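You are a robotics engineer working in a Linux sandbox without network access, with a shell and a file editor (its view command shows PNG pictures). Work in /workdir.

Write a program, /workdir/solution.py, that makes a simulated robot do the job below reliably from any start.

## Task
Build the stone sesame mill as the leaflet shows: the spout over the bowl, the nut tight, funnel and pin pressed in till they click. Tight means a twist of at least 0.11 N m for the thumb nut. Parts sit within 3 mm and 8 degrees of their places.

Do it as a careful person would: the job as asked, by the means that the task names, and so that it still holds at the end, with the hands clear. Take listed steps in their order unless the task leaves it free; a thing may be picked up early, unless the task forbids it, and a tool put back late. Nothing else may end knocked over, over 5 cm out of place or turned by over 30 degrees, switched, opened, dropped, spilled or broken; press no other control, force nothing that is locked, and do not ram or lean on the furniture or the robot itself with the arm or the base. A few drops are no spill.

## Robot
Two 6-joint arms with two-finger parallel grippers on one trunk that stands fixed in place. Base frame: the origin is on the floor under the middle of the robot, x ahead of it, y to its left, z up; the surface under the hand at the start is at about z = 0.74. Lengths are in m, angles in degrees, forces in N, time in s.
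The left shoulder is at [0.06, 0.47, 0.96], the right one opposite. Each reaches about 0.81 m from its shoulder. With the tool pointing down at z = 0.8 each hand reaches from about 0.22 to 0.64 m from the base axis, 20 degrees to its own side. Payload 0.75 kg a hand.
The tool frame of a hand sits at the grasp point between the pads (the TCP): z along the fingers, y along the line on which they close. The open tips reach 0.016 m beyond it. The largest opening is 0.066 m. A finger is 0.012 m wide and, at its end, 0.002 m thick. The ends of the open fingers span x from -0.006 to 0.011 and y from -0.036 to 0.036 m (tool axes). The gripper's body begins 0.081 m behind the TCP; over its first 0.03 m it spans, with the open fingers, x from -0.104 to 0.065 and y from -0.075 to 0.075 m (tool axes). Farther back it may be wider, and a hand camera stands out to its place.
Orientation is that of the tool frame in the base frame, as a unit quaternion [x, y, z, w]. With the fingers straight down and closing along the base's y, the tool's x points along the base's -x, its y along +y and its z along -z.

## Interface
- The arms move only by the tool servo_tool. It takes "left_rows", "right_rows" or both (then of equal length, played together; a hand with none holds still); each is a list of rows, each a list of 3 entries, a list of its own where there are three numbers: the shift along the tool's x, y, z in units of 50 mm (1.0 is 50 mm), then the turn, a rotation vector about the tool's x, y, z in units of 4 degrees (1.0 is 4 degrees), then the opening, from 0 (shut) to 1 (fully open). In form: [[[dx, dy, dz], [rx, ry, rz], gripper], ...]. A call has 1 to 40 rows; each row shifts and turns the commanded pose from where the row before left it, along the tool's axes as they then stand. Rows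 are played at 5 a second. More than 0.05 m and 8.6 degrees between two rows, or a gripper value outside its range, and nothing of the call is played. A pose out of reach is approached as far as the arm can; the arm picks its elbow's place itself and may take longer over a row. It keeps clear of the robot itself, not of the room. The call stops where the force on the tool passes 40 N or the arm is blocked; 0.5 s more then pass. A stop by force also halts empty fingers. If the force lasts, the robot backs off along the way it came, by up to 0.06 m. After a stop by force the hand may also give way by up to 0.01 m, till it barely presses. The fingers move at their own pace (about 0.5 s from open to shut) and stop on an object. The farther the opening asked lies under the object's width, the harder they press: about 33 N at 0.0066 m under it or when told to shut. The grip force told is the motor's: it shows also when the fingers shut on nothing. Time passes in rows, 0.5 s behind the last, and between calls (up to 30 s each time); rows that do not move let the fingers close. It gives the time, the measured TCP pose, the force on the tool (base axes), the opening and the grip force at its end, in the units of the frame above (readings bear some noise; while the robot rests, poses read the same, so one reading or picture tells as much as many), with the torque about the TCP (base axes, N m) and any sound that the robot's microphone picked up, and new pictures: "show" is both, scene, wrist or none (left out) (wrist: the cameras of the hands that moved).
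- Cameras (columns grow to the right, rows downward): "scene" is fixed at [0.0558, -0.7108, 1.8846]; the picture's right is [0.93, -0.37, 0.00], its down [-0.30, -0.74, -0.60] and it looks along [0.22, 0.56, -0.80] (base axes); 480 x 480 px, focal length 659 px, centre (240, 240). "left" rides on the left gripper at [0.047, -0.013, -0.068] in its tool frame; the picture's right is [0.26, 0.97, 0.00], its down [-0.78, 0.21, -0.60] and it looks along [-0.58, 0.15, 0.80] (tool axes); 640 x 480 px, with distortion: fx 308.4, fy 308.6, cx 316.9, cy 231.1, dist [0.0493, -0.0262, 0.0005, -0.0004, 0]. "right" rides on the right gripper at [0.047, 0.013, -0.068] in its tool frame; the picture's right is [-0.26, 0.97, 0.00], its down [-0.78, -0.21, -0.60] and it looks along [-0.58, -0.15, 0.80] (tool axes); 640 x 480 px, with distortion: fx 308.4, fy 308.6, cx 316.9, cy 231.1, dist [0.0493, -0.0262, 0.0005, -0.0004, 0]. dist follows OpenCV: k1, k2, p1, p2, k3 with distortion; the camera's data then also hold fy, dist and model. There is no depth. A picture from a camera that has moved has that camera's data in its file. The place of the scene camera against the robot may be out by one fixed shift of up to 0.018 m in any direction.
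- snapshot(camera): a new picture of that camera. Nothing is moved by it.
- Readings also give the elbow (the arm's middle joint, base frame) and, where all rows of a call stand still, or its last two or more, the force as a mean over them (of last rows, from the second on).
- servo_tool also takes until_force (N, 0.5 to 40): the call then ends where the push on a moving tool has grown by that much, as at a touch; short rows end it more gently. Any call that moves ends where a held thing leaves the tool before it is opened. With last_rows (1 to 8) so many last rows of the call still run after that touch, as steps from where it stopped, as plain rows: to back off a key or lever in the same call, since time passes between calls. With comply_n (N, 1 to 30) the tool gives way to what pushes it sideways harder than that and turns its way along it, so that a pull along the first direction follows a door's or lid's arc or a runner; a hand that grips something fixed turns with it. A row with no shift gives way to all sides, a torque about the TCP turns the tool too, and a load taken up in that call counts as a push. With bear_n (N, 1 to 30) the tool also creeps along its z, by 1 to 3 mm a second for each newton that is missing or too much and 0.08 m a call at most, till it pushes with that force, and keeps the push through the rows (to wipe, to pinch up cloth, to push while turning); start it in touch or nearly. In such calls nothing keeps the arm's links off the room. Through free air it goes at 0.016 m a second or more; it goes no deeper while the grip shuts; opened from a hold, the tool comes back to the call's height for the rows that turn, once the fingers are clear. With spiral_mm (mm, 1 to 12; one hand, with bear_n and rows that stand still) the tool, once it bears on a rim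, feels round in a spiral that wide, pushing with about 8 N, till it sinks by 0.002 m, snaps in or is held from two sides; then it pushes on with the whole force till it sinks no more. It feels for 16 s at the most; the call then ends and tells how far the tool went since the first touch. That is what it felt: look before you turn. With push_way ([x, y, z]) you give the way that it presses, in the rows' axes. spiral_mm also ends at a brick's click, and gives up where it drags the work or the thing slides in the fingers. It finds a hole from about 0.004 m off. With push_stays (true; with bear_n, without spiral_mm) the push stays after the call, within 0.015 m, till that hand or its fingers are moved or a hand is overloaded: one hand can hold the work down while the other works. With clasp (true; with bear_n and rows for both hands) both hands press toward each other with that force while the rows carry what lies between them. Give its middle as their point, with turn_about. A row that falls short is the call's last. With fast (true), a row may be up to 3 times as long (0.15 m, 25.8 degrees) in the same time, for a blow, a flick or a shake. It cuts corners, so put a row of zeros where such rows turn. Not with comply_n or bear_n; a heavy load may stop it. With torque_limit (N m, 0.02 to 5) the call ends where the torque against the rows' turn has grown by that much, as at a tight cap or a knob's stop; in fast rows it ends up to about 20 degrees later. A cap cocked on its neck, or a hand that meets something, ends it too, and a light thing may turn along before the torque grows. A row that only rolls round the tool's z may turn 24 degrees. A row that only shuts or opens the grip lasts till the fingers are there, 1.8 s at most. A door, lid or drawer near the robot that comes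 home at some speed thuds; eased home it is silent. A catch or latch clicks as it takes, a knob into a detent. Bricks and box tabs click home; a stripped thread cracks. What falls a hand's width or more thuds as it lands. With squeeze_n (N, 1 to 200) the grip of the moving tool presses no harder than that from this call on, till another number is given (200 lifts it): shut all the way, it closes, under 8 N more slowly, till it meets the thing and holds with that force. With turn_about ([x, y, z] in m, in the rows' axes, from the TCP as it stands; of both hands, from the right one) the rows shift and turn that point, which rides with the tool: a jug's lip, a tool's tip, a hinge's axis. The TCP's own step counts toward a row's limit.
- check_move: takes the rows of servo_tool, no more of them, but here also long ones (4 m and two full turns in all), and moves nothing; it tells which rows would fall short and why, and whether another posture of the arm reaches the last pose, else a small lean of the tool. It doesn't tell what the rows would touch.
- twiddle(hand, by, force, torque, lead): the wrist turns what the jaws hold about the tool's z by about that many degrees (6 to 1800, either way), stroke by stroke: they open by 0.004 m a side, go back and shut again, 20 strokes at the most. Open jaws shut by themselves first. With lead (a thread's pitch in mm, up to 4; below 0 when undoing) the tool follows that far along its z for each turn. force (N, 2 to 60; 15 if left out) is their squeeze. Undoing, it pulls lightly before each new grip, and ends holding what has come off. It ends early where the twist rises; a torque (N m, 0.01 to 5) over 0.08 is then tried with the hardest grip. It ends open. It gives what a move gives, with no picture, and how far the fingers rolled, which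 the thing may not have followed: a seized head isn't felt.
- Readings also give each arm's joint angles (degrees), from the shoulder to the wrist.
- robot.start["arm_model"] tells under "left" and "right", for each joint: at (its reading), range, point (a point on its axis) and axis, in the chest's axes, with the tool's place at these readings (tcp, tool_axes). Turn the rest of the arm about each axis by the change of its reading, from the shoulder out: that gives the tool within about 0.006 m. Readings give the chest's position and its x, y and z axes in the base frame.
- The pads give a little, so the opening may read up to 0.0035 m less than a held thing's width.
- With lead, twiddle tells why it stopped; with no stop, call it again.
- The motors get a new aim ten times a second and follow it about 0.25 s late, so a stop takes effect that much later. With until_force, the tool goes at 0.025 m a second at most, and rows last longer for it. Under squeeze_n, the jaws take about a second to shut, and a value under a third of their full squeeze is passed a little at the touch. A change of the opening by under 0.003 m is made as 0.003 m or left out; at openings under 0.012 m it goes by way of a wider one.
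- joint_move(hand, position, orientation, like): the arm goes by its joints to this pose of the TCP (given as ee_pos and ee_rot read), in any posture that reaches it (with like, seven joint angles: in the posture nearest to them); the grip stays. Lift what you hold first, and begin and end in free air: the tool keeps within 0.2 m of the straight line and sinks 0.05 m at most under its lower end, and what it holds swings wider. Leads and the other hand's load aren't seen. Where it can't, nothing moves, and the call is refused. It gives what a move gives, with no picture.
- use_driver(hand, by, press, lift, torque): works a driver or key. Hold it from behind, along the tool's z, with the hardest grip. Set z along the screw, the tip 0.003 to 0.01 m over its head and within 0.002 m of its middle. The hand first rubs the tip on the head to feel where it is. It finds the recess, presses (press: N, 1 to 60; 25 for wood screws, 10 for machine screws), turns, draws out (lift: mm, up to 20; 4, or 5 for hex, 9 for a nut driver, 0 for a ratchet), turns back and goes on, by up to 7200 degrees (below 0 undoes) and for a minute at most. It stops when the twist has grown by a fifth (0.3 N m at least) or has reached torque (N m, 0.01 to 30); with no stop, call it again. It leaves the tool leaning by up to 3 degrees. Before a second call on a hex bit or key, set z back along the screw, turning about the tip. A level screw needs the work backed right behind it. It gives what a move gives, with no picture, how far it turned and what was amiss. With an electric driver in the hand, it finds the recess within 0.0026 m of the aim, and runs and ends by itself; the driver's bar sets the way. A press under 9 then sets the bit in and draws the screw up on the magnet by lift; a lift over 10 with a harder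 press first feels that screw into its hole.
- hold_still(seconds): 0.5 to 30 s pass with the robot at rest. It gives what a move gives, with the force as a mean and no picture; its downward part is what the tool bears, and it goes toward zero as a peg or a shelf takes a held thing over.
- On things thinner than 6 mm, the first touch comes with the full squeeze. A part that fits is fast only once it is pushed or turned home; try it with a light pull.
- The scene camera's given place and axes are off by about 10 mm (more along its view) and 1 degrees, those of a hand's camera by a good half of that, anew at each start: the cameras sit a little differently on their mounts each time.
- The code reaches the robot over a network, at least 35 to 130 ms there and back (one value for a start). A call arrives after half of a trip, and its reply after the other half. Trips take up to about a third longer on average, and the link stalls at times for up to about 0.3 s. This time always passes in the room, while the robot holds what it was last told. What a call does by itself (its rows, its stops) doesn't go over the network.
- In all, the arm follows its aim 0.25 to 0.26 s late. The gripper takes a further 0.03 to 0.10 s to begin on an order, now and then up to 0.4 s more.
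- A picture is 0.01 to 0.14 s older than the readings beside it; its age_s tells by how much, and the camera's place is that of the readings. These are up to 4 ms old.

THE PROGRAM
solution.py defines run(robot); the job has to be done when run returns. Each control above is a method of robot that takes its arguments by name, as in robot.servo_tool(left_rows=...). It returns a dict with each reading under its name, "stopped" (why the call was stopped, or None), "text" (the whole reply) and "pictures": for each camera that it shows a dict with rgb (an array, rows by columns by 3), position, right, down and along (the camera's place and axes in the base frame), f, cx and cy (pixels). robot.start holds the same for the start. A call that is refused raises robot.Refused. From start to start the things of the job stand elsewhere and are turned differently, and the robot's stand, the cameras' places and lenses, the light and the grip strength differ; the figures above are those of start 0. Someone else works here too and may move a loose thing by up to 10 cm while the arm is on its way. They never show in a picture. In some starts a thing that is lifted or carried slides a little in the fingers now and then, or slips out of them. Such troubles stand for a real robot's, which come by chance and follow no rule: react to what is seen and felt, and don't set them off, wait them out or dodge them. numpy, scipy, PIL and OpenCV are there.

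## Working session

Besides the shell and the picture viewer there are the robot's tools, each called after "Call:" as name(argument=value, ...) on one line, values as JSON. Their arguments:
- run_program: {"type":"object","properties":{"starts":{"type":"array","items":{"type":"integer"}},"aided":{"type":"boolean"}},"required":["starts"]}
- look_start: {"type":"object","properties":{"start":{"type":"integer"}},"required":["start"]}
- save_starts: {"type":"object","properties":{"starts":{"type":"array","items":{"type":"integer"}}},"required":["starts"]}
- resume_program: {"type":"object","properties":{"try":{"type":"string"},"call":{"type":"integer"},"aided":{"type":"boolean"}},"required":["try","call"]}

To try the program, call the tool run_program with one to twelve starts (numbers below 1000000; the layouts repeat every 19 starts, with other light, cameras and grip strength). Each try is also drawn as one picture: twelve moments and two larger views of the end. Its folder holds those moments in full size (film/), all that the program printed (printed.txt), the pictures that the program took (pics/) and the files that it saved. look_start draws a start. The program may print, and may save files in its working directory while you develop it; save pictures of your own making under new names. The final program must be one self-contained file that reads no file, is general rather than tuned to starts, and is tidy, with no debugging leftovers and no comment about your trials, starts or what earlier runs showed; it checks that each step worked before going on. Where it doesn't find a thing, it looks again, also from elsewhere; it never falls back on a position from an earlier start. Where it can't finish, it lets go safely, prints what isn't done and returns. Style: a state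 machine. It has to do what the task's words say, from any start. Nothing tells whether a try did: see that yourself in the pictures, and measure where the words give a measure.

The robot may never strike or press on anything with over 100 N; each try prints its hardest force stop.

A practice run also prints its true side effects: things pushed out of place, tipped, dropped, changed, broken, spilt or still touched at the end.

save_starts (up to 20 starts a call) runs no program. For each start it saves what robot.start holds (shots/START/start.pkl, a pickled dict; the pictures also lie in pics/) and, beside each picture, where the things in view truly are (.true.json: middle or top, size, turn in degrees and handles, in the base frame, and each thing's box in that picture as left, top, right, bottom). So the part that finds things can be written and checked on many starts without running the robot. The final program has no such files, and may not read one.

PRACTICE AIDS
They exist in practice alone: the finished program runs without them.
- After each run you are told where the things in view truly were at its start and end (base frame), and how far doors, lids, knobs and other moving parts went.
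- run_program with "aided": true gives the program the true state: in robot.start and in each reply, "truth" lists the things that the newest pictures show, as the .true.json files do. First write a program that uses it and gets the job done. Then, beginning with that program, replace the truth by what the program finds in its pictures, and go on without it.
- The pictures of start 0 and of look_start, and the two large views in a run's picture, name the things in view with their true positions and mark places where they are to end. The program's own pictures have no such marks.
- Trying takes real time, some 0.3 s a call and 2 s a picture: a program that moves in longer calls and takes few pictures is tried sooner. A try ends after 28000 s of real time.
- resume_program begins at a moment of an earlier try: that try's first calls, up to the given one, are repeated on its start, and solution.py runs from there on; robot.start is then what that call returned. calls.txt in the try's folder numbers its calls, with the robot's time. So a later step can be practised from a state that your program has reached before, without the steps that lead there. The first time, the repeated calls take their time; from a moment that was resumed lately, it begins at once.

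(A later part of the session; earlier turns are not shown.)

```bash
cd /workdir; wc -l src/*.py; cat src/80_build.py
```

```text
    32 src/00_head.py
   131 src/10_geom.py
   148 src/20_arm.py
    86 src/30_view.py
   114 src/35_calib.py
   108 src/40_shape.py
    85 src/42_parts.py
   142 src/45_fit.py
   247 src/50_find.py
   139 src/55_scene.py
   243 src/60_plan.py
   131 src/70_work.py
   538 src/80_build.py
  2144 total
# ---------------------------------------------------------------- the job

@dataclass(frozen=True)
class Seat:
    """Where a part belongs: on which thing and how far along that one's x and z. From `entry` above that place
    it slides on, and its opening catches within `play`; from `ready` above it, it needs no more carrying (all in mm)."""
    on: Kind
    x: float
    z: float
    entry: float
    play: float
    ready: float = 3.5


# In the leaflet's order. The base's x, and the runner's once it is on, point toward the bowl.
SEATS = {bowl: Seat(base, 110, 22, 4, 2.5), pan: Seat(base, 0, 66, 106, 3.5), bed: Seat(base, 0, 80, 92, 3.5),
         runner: Seat(base, 0, 104, 68, 3.2), collar: Seat(runner, 0, 42, 26, 3.0), nut: Seat(runner, 0, 54, 14, 1.8, 10.5),
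         funnel: Seat(runner, -36, 16.3, 12, 1.8, 8.5), pin: Seat(runner, 36, 16.1, 13.5, 1.8, 10.5), grip: Seat(pin, 0, 16, 40, 2.2)}
THREAD_PITCH, TIGHT = 1.25 * MM, 0.11
PUSHES = (4, 8, 11, 14, 17, 20, 23, 26)
PATIENCE = 7
# Where to try in turn, in units of a seat's play: along the hand camera's line of sight and across it.
PROBES = [(0, 0), (0, 0), (1, 0), (-1, 0), (0, 1), (0, -1), (2, 0), (-2, 0), (1, 1), (-1, -1), (1, -1), (-1, 1)]


class State(Enum):
    SURVEY = auto()
    FIND_MILL = auto()
    CHOOSE = auto()
    LOCATE = auto()
    PLAN = auto()
    AIM = auto()
    PICK = auto()
    CARRY = auto()
    ENTER = auto()
    LOWER = auto()
    PUSH = auto()
    PRESS = auto()
    RELEASE = auto()
    ALIGN = auto()
    TIGHTEN = auto()
    VERIFY = auto()
    RECOVER = auto()
    FINISH = auto()


class Builder(Worker):
    """The state machine. Each state is the method of its name and returns the next state."""

    def __init__(self, robot):
        super().__init__(robot)
        self.robot, self.built, self.mill_moved = robot, [], False
        self.kind, self.move, self.arm = None, None, self.arms[0]
        self.alignments, self.after_aligning = 0, State.VERIFY
        self.clicks_before, self.tight, self.complaint = 0, False, ""

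    def run(self, state=State.SURVEY):
        while state is not None:
            plog(state.name, self.kind.name if self.kind else '', 'n', self.robot.n, 't %.0f' % (time.time() - T0))  # DEV
            checkpoint(self, state)  # DEV
            try:
                state = getattr(self, state.name.lower())()
            except (Trouble, self.robot.Refused) as trouble:
                plog('TROUBLE', trouble)  # DEV
                self.troubles[self.kind] += 1
                self.complaint = str(trouble)
                self.mill_moved |= state in (State.ALIGN, State.TIGHTEN, State.PRESS, State.VERIFY)
                state = None if state is State.FINISH else State.RECOVER

    # ---- helpers

    def clicked(self):
        """Whether a click was heard since the part was brought to its seat."""
        return sum(arm.clicks for arm in self.arms) > self.clicks_before

    def seat(self, kind):
        seat = SEATS[kind]
        return self.scene.poses[seat.on] @ upright([seat.x * MM, 0, seat.z * MM])

    def turned_by(self, kind):
        """How far a part is turned about the vertical from the way it belongs."""
        return wrapped(bearing(self.seat(kind).R.T @ self.scene.poses[kind].R[:, 0]), kind.period)

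    def askew(self, slack):
        """Whether the runner needs turning, and a hand can do that."""
        turned = abs(self.turned_by(runner)) > slack + 0.15 * self.alignments
        return turned and self.alignments < 14 and self.planner.stroke(runner) is not None

    def shift_mill(self, kind, pose):
        """Puts one piece of the mill at a pose in the scene, and with it the rest. The runner turns by itself."""
        poses = self.scene.poses
        change, shift = pose @ poses[kind].inverse(), pose.p - poses[kind].p
        for piece in [base] + self.built:
            rides = kind is base or (kind is runner and piece in (funnel, pin, grip))
            poses[piece] = change @ poses[piece] if rides else poses[piece].moved(shift)
        poses[kind] = pose

    def find_base(self, views):
        """Finds the base in pictures of the whole table; returns close ones of it."""
        self.scene.poses.setdefault(base, upright([0, 0, 0]))
        poses = Finder(views, {}).find(base, self.scene.table)
        if not poses:
            raise Trouble("the base isn't found")
        self.shift_mill(base, poses[0])
        spindle = poses[0].place([0, 0, 0.11])
        return [view for arm in self.arms[::-1] for view in self.look(arm, spindle, 0.19, [(-35, 15), (0, 32), (35, 15)])]

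    def watch_mill(self):
        """Makes sure that the idle hand's camera still shows the base in its place."""
        fit = self.refit(base, [self.partner(self.arm).snapshot()], freedom(3, 1, 0.2, 2))
        self.mill_moved = not convincing(fit) or np.linalg.norm(fit.pose.p - self.scene.poses[base].p) > 6 * MM
        if self.mill_moved:
            raise Trouble("the base isn't where it was")

    def holding(self):
        return self.move is not None and self.move.held is not None and self.move.arm.width > 4 * MM

    def check_hold(self):
        """Measures how the part lies in the fingers, where it may have slid or swivelled."""
        move, arm, taken = self.move, self.move.arm, self.move.taken
        if not self.holding():
            raise Trouble(f"the {self.kind.name} has left the fingers")
        view = arm.snapshot()

        def fit_from(guess, slide, tip, searches):
            spread = np.diag(np.r_[np.array([slide, 0.8, slide]) * MM, np.radians([0.8, tip, 0.8])])
            return fit_shape(self.kind.shape, guess, [(view, arm.camera_mount())], np.c_[spread, np.r_[0, 0, 0, 0.04 * guess.axis]], (), searches)

        fit, slid = fit_from(taken, 0.8, 1.5, 1), fit_from(taken, 4, 9, 2)
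        plog('   in hand sup %.2f/%.2f' % (fit.support, slid.support), (taken.p * 1e3).round(1), 'moved', ((fit.pose.p - taken.p) * 1e3).round(1), turn_of(fit.pose.R @ taken.R.T).round(1), 'wide', ((slid.pose.p - taken.p) * 1e3).round(1), turn_of(slid.pose.R @ taken.R.T).round(1), 'w %.1f' % (arm.width * 1e3))  # DEV
        if not convincing(slid, 0.2):
            swivels = [taken.turned(about_y(angle), np.array([PAD_MIDDLE, 0, 0.012])) for angle in range(-75, 76, 15)]
            slid = max([slid] + [fit_from(guess, 4, 9, 2) for guess in swivels], key=lambda fit: fit.support)
            plog('   swivelled sup %.2f' % slid.support, ((slid.pose.p - taken.p) * 1e3).round(1), turn_of(slid.pose.R @ taken.R.T).round(1))  # DEV
        if slid.support > fit.support + 0.08 and convincing(slid, 0.08):
            move.taken, fit = slid.pose, slid
        KEEP.append((self.kind, view.tool @ fit.pose, [view]))  # DEV
        move.held = fit.pose
        if angle_between(fit.pose.axis, taken.axis) > 12 or (move.to_seat and not convincing(fit, 0.06)):
            raise Trouble(f"the {self.kind.name} has slid in the fingers")

    def height(self):
        """How far the held part is above its goal."""
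        return ((self.move.arm.pose @ self.move.held).p - self.move.goal.p)[2]

    def above(self, height):
        """The tool pose that holds the part so far above its goal."""
        way = self.move.goal.axis if self.move.to_seat else UP
        return self.move.goal.moved(height * way) @ self.move.held.inverse()

    def wiggle(self, height):
        """Rocks the part about its axis and round a small circle while leading it down to a height."""
        phases = np.linspace(0, 2 * np.pi, 25)
        sways = [upright(about_z(np.degrees(3 * phase)) @ [1.5 * MM * np.sin(phase / 2), 0, height], 4 * np.sin(2 * phase))
                 for phase in phases]
        self.move.arm.follow([self.move.arm.joints_for(self.move.goal @ sway @ self.move.held.inverse()) for sway in sways])

    def reach_for(self, kind, arm, grasp, hold):
        """Brings the open fingers to a part where it sits on the mill. The loose pin shows less well than the runner."""
        pose, self.arm, arm.opening = self.scene.poses[kind], arm, hold.opening
        self.travel(arm, arm.joints_for((pose @ grasp).moved(0.04 * UP)))
        seen = runner if kind is pin else kind
        fit = self.refit(seen, [arm.snapshot()], freedom(1, 1.5, 0.1, 0.1), 2)
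        if not convincing(fit):
            raise Trouble(f"the {seen.name} isn't where it was")
        self.scene.poses[kind] = pose.moved(fit.pose.p - self.scene.poses[seen].p)
        arm.come_down(self.scene.poses[kind] @ grasp, (1.2 if hold.plunge else 1.8) * MM)

    def push_down(self, tool, depth):
        """Pushes down from a tool pose harder and harder, till there is a click or the tool has sunk by a depth."""
        arm = self.arm
        for push in PUSHES:
            sunk = (tool.p - arm.pose.p)[2]
            if self.clicked() or sunk > depth or np.hypot(*arm.lag[:2]) > 5.5 * MM or arm.reply[arm.side + "_force"][2] > 31:
                return
            sways = [about_z(phase) @ [1.5 * MM, 0, 0] for phase in range(0, 360, 45) if push > 16] + [np.zeros(3)]
            arm.follow([arm.joints_for(tool.moved(sway - max(sunk, 0) * UP)) for sway in sways], push=push, rest=2)
            st(arm, 'push %d sunk %.1f' % (push, sunk * 1e3))  # DEV

    def let_go(self, rise=0.04):
        self.arm.load = 0.0
        if not self.arm.opening:
            self.arm.grip(self.arm.width + 0.0123)
        self.arm.glide(self.arm.pose.moved(rise * UP), rest=0)

    def securing(self):
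        """The state that follows once the part is on its seat."""
        if self.kind is nut and not self.tight:
            return State.TIGHTEN
        return State.PRESS if self.kind in PRESSES and not self.clicked() else State.VERIFY

    def fit_on_seat(self, views, heights):
        """Fits the part at these heights over its seat. The pin may lean there while it is loose."""
        kind, seat = self.kind, self.seat(self.kind)
        leans = [np.eye(3)] + [turn(about_z(heading) @ [11, 0, 0]) for heading in range(0, 360, 60) if kind is pin]
        starts = [seat.moved(height * UP).turned(lean, seat.p + (height + 2 * MM) * UP) for height in heights for lean in leans]
        fit = max((fit_shape(kind.shape, start, in_room(views), freedom(1.5, 3, 3 if kind is pin else 2, 2), self.others(kind, seat))
                   for start in starts), key=lambda fit: fit.support)
        plog('   on seat sup %.2f' % fit.support, ((fit.pose.p - seat.p) * 1e3).round(1), 'tilt %.1f' % angle_between(fit.pose.axis, UP))  # DEV
        KEEP.append((kind, fit.pose, views))  # DEV
        return fit

    def inspect_seat(self):
        """The part's pose if it is on its seat or has got stuck above it, else None."""
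        kind, seat, entry = self.kind, self.seat(self.kind), SEATS[self.kind].entry * MM
        views = self.close_ups = self.look_at(self.arm, kind, seat.moved(0.3 * entry * UP), 20)
        fit = self.fit_on_seat(views, np.arange(0, entry, 6 * MM))
        if not convincing(fit, self.doubt(kind)):
            return None
        return oriented(kind, fit.pose, in_room(views), self.others(kind, seat)) if kind.period else squared(kind, fit.pose)

    def put_aside(self):
        """Changes the move so that it ends where the part was taken, or on free ground."""
        origin = self.scene.poses[self.kind]
        places = itertools.chain([origin] * int(self.scene.hover(self.kind, origin) < 5 * MM), self.planner.stopovers(self.kind))
        move = next(filter(None, (self.planner.leaving(self.kind, self.move, place) for place in places)), None)
        self.move = replace(move or replace(self.move, goal=origin), to_seat=False)
        return State.CARRY

    # ---- states

    def survey(self):
        """Calibrates the arms from pictures of the table and finds the things on it."""
        scene, views = self.scene, self.overview()
        calibrate(self.arms, views, 10)
        miss, _ = calibrate(self.arms, views, 0.7)
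        if miss > 0.6:
            raise Trouble("the pictures don't agree with each other")
        for arm in self.arms:
            arm.cast = colour_cast([view for view in views if view.arm is arm])
        scene.map_table(Mosaic(views, TABLE_TOP, CELL))
        close = self.find_base(views)
        _, marks = calibrate(self.arms, views + close, 0.7)
        self.shift_mill(base, self.refit(base, close, freedom(2, 2, 0.3, 1), 2).pose)
        scene.map_clutter(marks)
        dumpviews('survey.pkl', self.arms, views + close, points=marks)  # DEV
        finder = Finder(views, {})
        for kind in FIXED[1:] + LOOSE:
            finder.boards = scene.boards
            for pose in finder.find(kind, scene.room_for(kind))[:1]:
                scene.poses[kind] = squared(kind, pose)
            plog('   find', kind.name, finder.log, TRUTH.get(TN.get(kind), {}).get('centre'))  # DEV
        return State.CHOOSE

    def find_mill(self):
        close = self.find_base(self.overview())
        fit = self.refit(base, close, freedom(2, 1, 0.2, 1), 2)
        if not convincing(fit):
            raise Trouble("the base isn't found")
        self.shift_mill(base, fit.pose)
        self.mill_moved = False
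        return State.CHOOSE

    def choose(self):
        self.kind, self.move = next((kind for kind in SEATS if kind not in self.built), None), None
        if self.kind is None or self.troubles[self.kind] > PATIENCE:
            return State.FINISH
        return State.FIND_MILL if self.mill_moved else State.LOCATE

    def locate(self):
        """Finds out just how the part lies, wherever it has got to."""
        kind, last, seat, pose = self.kind, self.scene.poses.get(self.kind), self.seat(self.kind), None
        if last is not None and np.hypot(*(last.p - seat.p)[:2]) < 0.02:
            pose = self.inspect_seat()
            if pose is not None and kind is not bowl and (pose.p - seat.p)[2] < SEATS[kind].ready * MM:
                self.scene.poses[kind] = pose
                return self.securing()
        pose = pose or self.search(kind, self.move and self.move.arm)
        if pose is None:
            self.scene.poses[kind], self.mill_moved = seat, True
            raise Trouble(f"the {kind.name} isn't found")
        self.scene.poses[kind] = pose
        return State.PLAN

    def plan(self):
        """Chooses arm and grasp. An arm grasps best what it has seen itself."""
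        self.planner.whim = 0.1 * self.troubles[self.kind]
        again, self.move = self.move is not None, self.planner.move(self.kind, self.seat(self.kind))
        if self.move is None:
            raise Trouble(f"no grasp takes the {self.kind.name} to its place")
        plog('   move %.1f' % self.move.worth, self.move.arm.side, self.move.to_seat, 'lean %.0f' % angle_between(self.move.grasp.axis, -UP), (self.move.grasp.p * 1e3).round(1))  # DEV
        self.arm = self.move.arm
        if self.close_ups[0].arm is not self.arm and not again:
            return State.LOCATE
        return State.AIM if self.move.to_seat else State.PICK

    def aim(self):
        """Measures the seat with the camera of the hand that will bring the part."""
        kind, move, carrier = self.kind, self.move, SEATS[self.kind].on
        spin = self.seat(kind).inverse() @ move.goal
        views = self.look_at(move.arm, *((kind, move.goal) if kind is bowl else (carrier, self.scene.poses[carrier])), 18)
        fit = self.refit(carrier, views, freedom(2, 1, 1.5 if carrier is pin else 0.2, 4 if carrier is runner else 1), 2)
        if not convincing(fit):
            self.mill_moved = True
            raise Trouble(f"the {carrier.name} isn't where it was")
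        self.shift_mill(carrier, fit.pose)
        move.goal = self.seat(kind) @ spin
        plog('   runner turned by %.1f' % self.turned_by(runner)) if carrier is runner else None  # DEV
        if kind in PRESSES and not self.troubles[kind] and self.askew(2.3):
            self.after_aligning = State.PLAN
            return State.ALIGN
        return State.PICK

    def pick(self):
        kind, move, hold = self.kind, self.move, HOLDS[self.kind]
        arm, pose = move.arm, self.scene.poses[kind]
        rise, arm.opening = self.planner.rise(kind, pose), hold.opening
        self.travel(arm, arm.joints_for((pose @ move.grasp).moved((rise + 0.012) * UP)))
        self.watch_mill()
        arm.glide((pose @ move.grasp).moved(0.032 * UP))
        arm.learn(0.55)
        view = arm.snapshot()
        fit = self.refit(kind, [view], freedom(1.5, 0.7, 0.5, 1))
        if not convincing(fit, 0.7 * self.doubt(kind)) or np.linalg.norm(fit.pose.p - pose.p) > 4 * MM:
            raise Trouble(f"the {kind.name} isn't where it was")
        views = [view] + [seen for seen in self.close_ups if seen.arm is arm and np.linalg.norm(fit.pose.p - pose.p) < 2 * MM]
        tool = self.refit(kind, views, freedom(1.5, 0.7, 0.5, 2)).pose @ move.grasp
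        arm.come_down(tool, 1.8 * MM)
        view = arm.snapshot()
        taken = view.tool.inverse() @ self.refit(kind, [view] + views, freedom(1.5, 0.7, 0.5, 2)).pose
        arm.grip(0.0, hold.squeeze)
        st(arm, 'shut')  # DEV
        if not max(hold.width - 8 * MM, 4 * MM) < arm.width < hold.width + 4 * MM:
            raise Trouble(f"the fingers missed the {kind.name}")
        move.held = move.taken = taken.moved([0, -taken.place(move.grasp.p * UP)[1], 0])
        arm.load = hold.weight
        arm.glide(tool.moved(rise * UP), rest=2)
        self.check_hold()
        return State.CARRY

    def carry(self):
        """Brings the part over its goal."""
        kind, arm = self.kind, self.move.arm
        rise = self.planner.rise(kind, self.move.goal) + 0.008
        self.travel(arm, arm.joints_for(self.above(rise)), kind, self.move.held)
        st(arm, 'over')  # DEV
        self.check_hold()
        if not self.move.to_seat:
            return State.LOWER
        self.watch_mill()
        return State.ENTER

    def enter(self):
        """Feels for the seat's opening, a little to one side after another, till the part slides on."""
        kind, move, arm = self.kind, self.move, self.move.arm
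        entry, play, goal = SEATS[kind].entry * MM, SEATS[kind].play * MM, move.goal
        self.clicks_before = sum(arm.clicks for arm in self.arms)
        sight = about_z(bearing(goal.p - (arm.pose @ arm.camera_mount()).p))
        for along, across in PROBES:
            move.goal = goal.moved(sight @ [along * play, across * play, 0])
            arm.come_down(self.above(entry + 5 * MM), 0.7 * play)
            arm.glide(self.above(max(entry - 8 * MM, -3 * MM)), step=0.003, push=1.5)
            st(arm, 'probe %d %d h %.1f' % (along, across, self.height() * 1e3))  # DEV
            if kind is bowl or self.height() < entry - 3.8 * MM:
                return State.RELEASE if kind is nut else State.LOWER
            arm.glide(self.above(entry + 0.03))
            self.check_hold()
        move.goal = goal
        raise Trouble(f"the {kind.name} doesn't go on")

    def lower(self):
        """Leads the part down till it rests, rocking it where it catches."""
        arm, stuck = self.move.arm, 0
        ready = (SEATS[self.kind].ready if self.move.to_seat else Seat.ready) * MM
        while self.height() > (ready - 0.5 * MM if stuck else 1 * MM) and stuck < 3:
            before = self.height()
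            if stuck and self.move.to_seat:
                self.wiggle(max(before - 0.016, ready - 0.0115))
            else:
                arm.glide(self.above(max(before - 0.022, ready - 0.0085)), step=0.004)
            stuck = stuck + 1 if before - self.height() < 2 * MM else 0
            st(arm, 'h %.1f stuck %d' % (self.height() * 1e3, stuck))  # DEV
        return State.PUSH if self.kind is pin and self.move.to_seat else State.RELEASE

    def push(self):
        """Let go, the pin would stand loose; so it is pushed home at once, as far as the fingers hold on it."""
        self.push_down(self.above(self.height()), self.height() + 2 * MM)
        st(self.arm, 'pushed h %.1f' % (self.height() * 1e3))  # DEV
        self.check_hold()  # DEV
        return State.RELEASE

    def release(self):
        kind, move, arm = self.kind, self.move, self.move.arm
        place = Pose(self.seat(kind).p, move.goal.R) if move.to_seat else move.goal
        self.scene.poses[kind] = place.moved(max(self.height(), 0) * UP)
        arm.load = 0.0
        arm.relax(self.above(self.height() - 1 * MM))
        st(arm, 'eased')  # DEV
        move.held = None
        self.let_go(self.planner.rise(kind, move.goal))
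        return self.securing() if move.to_seat else State.CHOOSE

    def align(self):
        """Turns the runner by its boss toward where the hole for the pin faces the bowl."""
        self.alignments += 1
        pose, (arm, run) = self.scene.poses[runner], self.planner.stroke(runner)
        span = max(10 * (len(run.p) - 1), 5)
        angle = np.clip(self.turned_by(runner), -span, span)
        grasp = run[round((span - angle) / 20)]
        self.reach_for(runner, arm, grasp, HOLDS[runner])
        arm.grip(0.0, 20)
        arc = [self.scene.poses[runner] @ upright([0, 0, 0], -part) for part in np.linspace(0, angle, int(abs(angle) / 5) + 2)]
        arm.follow([arm.joints_for(step @ grasp) for step in arc], twist=-0.1 * np.sign(angle), rest=2)
        st(arm, 'aligned by %.1f' % angle)  # DEV
        self.scene.poses[runner] = pose
        self.shift_mill(runner, Pose(pose.p, arc[-1].R))
        self.let_go()
        return self.after_aligning

    def press(self):
        """Sets a stiff arm on the part, holds it upright and pushes till it clicks."""
        kind, hold = self.kind, PRESSES[self.kind]
        band = hold.spots[0][0] * MM * UP * (kind is pin)
        self.scene.poses[kind] = Pose(self.scene.poses[kind].place(band) - band, self.seat(kind).R)
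        arm, grasp = self.planner.pressing(kind)
        plog('   pressing', arm.side, 'lean %.0f' % angle_between(grasp.axis, -UP), arm.joints_for(self.scene.poses[self.kind] @ grasp).round(0))  # DEV
        self.reach_for(kind, arm, grasp, hold)
        tool = self.scene.poses[kind] @ grasp
        if hold.squeeze:
            arm.grip(0.0, hold.squeeze)
            if arm.width < 0.5 * hold.width:
                raise Trouble(f"the fingers missed the {kind.name}")
            fit = self.fit_on_seat([arm.snapshot()], [7 * MM])
            if convincing(fit, SMALL_DOUBT):
                tool = arm.pose.turned(swing(fit.pose.axis, UP), fit.pose.place(4 * MM * UP))
        tool = tool.moved(-hold.plunge * UP)
        arm.glide(tool, step=0.002)
        self.push_down(tool, 0.012)
        arm.relax(arm.pose)
        self.let_go()
        if not self.clicked():
            raise Trouble(f"the {kind.name} doesn't click")
        return State.VERIFY

    def tighten(self):
        """Runs the nut down stroke by stroke till it has twice borne well over the twist asked for.

        The twist is what the hand reads beyond its friction at the same point of a free stroke; the first is made with
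        open fingers. They slip on the nut before the mill turns along, so their squeeze is raised only as far as needed.
        """
        arm, run = self.planner.stroke(nut) or (None, None)
        if arm is None:
            raise Trouble("no hand can turn the thumb nut")
        self.reach_for(nut, arm, run[0], HOLDS[nut])
        plog('   stroke', arm.side, len(run.p))  # DEV
        pose, floor, step = self.scene.poses[nut], self.seat(nut).p[2], THREAD_PITCH / len(HEADINGS)
        friction, stalls, squeeze, due = defaultdict(list), [0.0, 0.0], 0.0, pose.p[2] + 1.5 * MM
        while squeeze < 50:
            height, postures, stalled = min(pose.p[2], due) - floor, list(arm.joints_for(pose @ run)), False
            twists = []  # DEV
            for reached in range(2, len(postures), 2):
                arm.follow(postures[reached - 1:reached + 1], push=1.5)
                reading = arm.reply[arm.side + "_moment"][2]
                friction[reached] += [reading] * int(not squeeze or height > 3 * MM)
                twist = reading - np.median(friction[reached])
                twists.append(round(float(twist), 2))  # DEV
                if twist > 0.08 and height <= 3 * MM:
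                    stalls, stalled = sorted(stalls + [twist]), True
                    break
            st(arm, 'stroke h %.2f %s squeeze %.0f grip %s yaw %s' % (height * 1e3, twists, squeeze, arm.reply[arm.side + '_finger_force'], TRUTH.get('thumb nut', {}).get('yaw')))  # DEV
            self.tight = stalls[-2] > (1.6 if squeeze < 28 else 1.15) * TIGHT
            if self.tight:
                self.let_go()
                return State.VERIFY
            sunk = step * reached * (squeeze and not stalled)
            pose, due = pose.moved(-sunk * UP * (pose.p[2] > floor)), due - max(sunk, step * len(postures) / 2)
            arm.grip(HOLDS[nut].opening)
            arm.follow(list(arm.joints_for(pose @ run))[reached::-1], rest=2)
            arm.learn(0.4)
            self.scene.poses[nut] = pose
            seen = self.refit(nut, [arm.snapshot()], freedom(0.6, 1.2, 0.1, 0.1))
            if not convincing(seen):
                raise Trouble("the thumb nut isn't on the spindle")
            pose = pose.moved(0.4 * (seen.pose.p - pose.p) * UP)
            squeeze = 8 if height > 5.5 * MM else max(11, squeeze * (1.17 if stalled or height < 1 * MM else 1))
            arm.grip(0.0, squeeze)
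        raise Trouble("the thumb nut doesn't come tight")

    def verify(self):
        """Looks whether the part sits in its place. The runner's turn is told by its marks, later by the pin."""
        kind, poses, seat = self.kind, self.scene.poses, self.seat(self.kind)
        poses[kind] = Pose(seat.p, poses[kind].R) if kind is runner else seat
        views = self.look_at(self.arm, kind, seat, 25)
        if kind in (bowl, pin):
            self.shift_mill(SEATS[kind].on, self.refit(SEATS[kind].on, views, freedom(1.5, 1.5, 0.2, 0.5)).pose)
            poses[kind] = seat = self.seat(kind)
        fit = self.refit(kind, views, freedom(2.5 if kind is pin else 1.5, 3, 3 if kind in (bowl, grip) else 1.5, 3), 2)
        truth_rel(self, [kind, runner] if kind in (nut, funnel, pin, grip) else [kind])  # DEV
        if not convincing(fit):
            raise Trouble(f"the {kind.name} isn't seen in its place")
        if kind is pin:
            self.shift_mill(runner, upright(poses[runner].p, bearing(middle_of(pin, fit.pose) - poses[runner].p)))
            poses[kind] = seat = self.seat(kind)
        shift, tilt = np.linalg.norm(fit.pose.p - seat.p), angle_between(fit.pose.axis, seat.axis)
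        if shift > (2.9 if kind is bowl else 3.6) * MM or tilt > (2.2 if kind is bowl else 7):
            raise Trouble(f"the {kind.name} isn't in its place")
        if kind is runner:
            seen = oriented(kind, fit.pose, in_room(views), self.others(kind, seat))
            poses[kind] = seat @ upright([0, 0, 0], bearing(seat.R.T @ seen.R[:, 0]))
        plog('   turned by %.1f' % self.turned_by(runner)) if kind in (runner, pin) else None  # DEV
        if kind in (runner, pin) and self.askew(1.6 if kind is runner else 2.5):
            self.after_aligning = State.VERIFY
            return State.ALIGN
        self.built.append(kind)
        return State.CHOOSE

    def recover(self):
        """Gets the hand clear after a trouble, putting down what it holds, and takes the step up again."""
        kind, move, arm = self.kind, self.move, self.arm
        if kind is None or self.troubles[kind] > PATIENCE + 4:
            return State.FINISH if self.troubles[kind] > PATIENCE else State.SURVEY
        if self.holding():
            arm.glide(arm.pose.moved(self.planner.rise(kind, arm.pose @ move.held) * UP))
            return self.put_aside()
        if move is not None and move.held is not None:
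            lost, move.held = arm.pose @ move.held, None
            self.scene.poses[kind] = lost.moved(-self.scene.hover(kind, lost) * UP)
        if not arm.opening or self.scene.clearance(arm.tool_at([arm.q]), hand_cloud(arm.width))[0] < 0.015:
            self.let_go()
        return State.CHOOSE

    def finish(self):
        """Sets down whatever is still held, gets the hands clear and tells what is left undone."""
        missing = [kind.name for kind in SEATS if kind not in self.built]
        if runner in self.built and abs(self.turned_by(runner)) > 6:
            missing.append("turning the runner stone's hole for the pin toward the bowl")
        if missing:
            print(f"Not done: {', '.join(missing)}. The last trouble: {self.complaint}.")
        if self.holding():
            drop = self.scene.hover(self.kind, self.arm.pose @ self.move.held)
            with suppress(Stopped):
                self.arm.glide(self.arm.pose.moved(-drop * UP), until_force=15)
            self.let_go()
        for arm in self.arms:
            self.park(arm)
        truth_rel(self, list(SEATS))  # DEV
```

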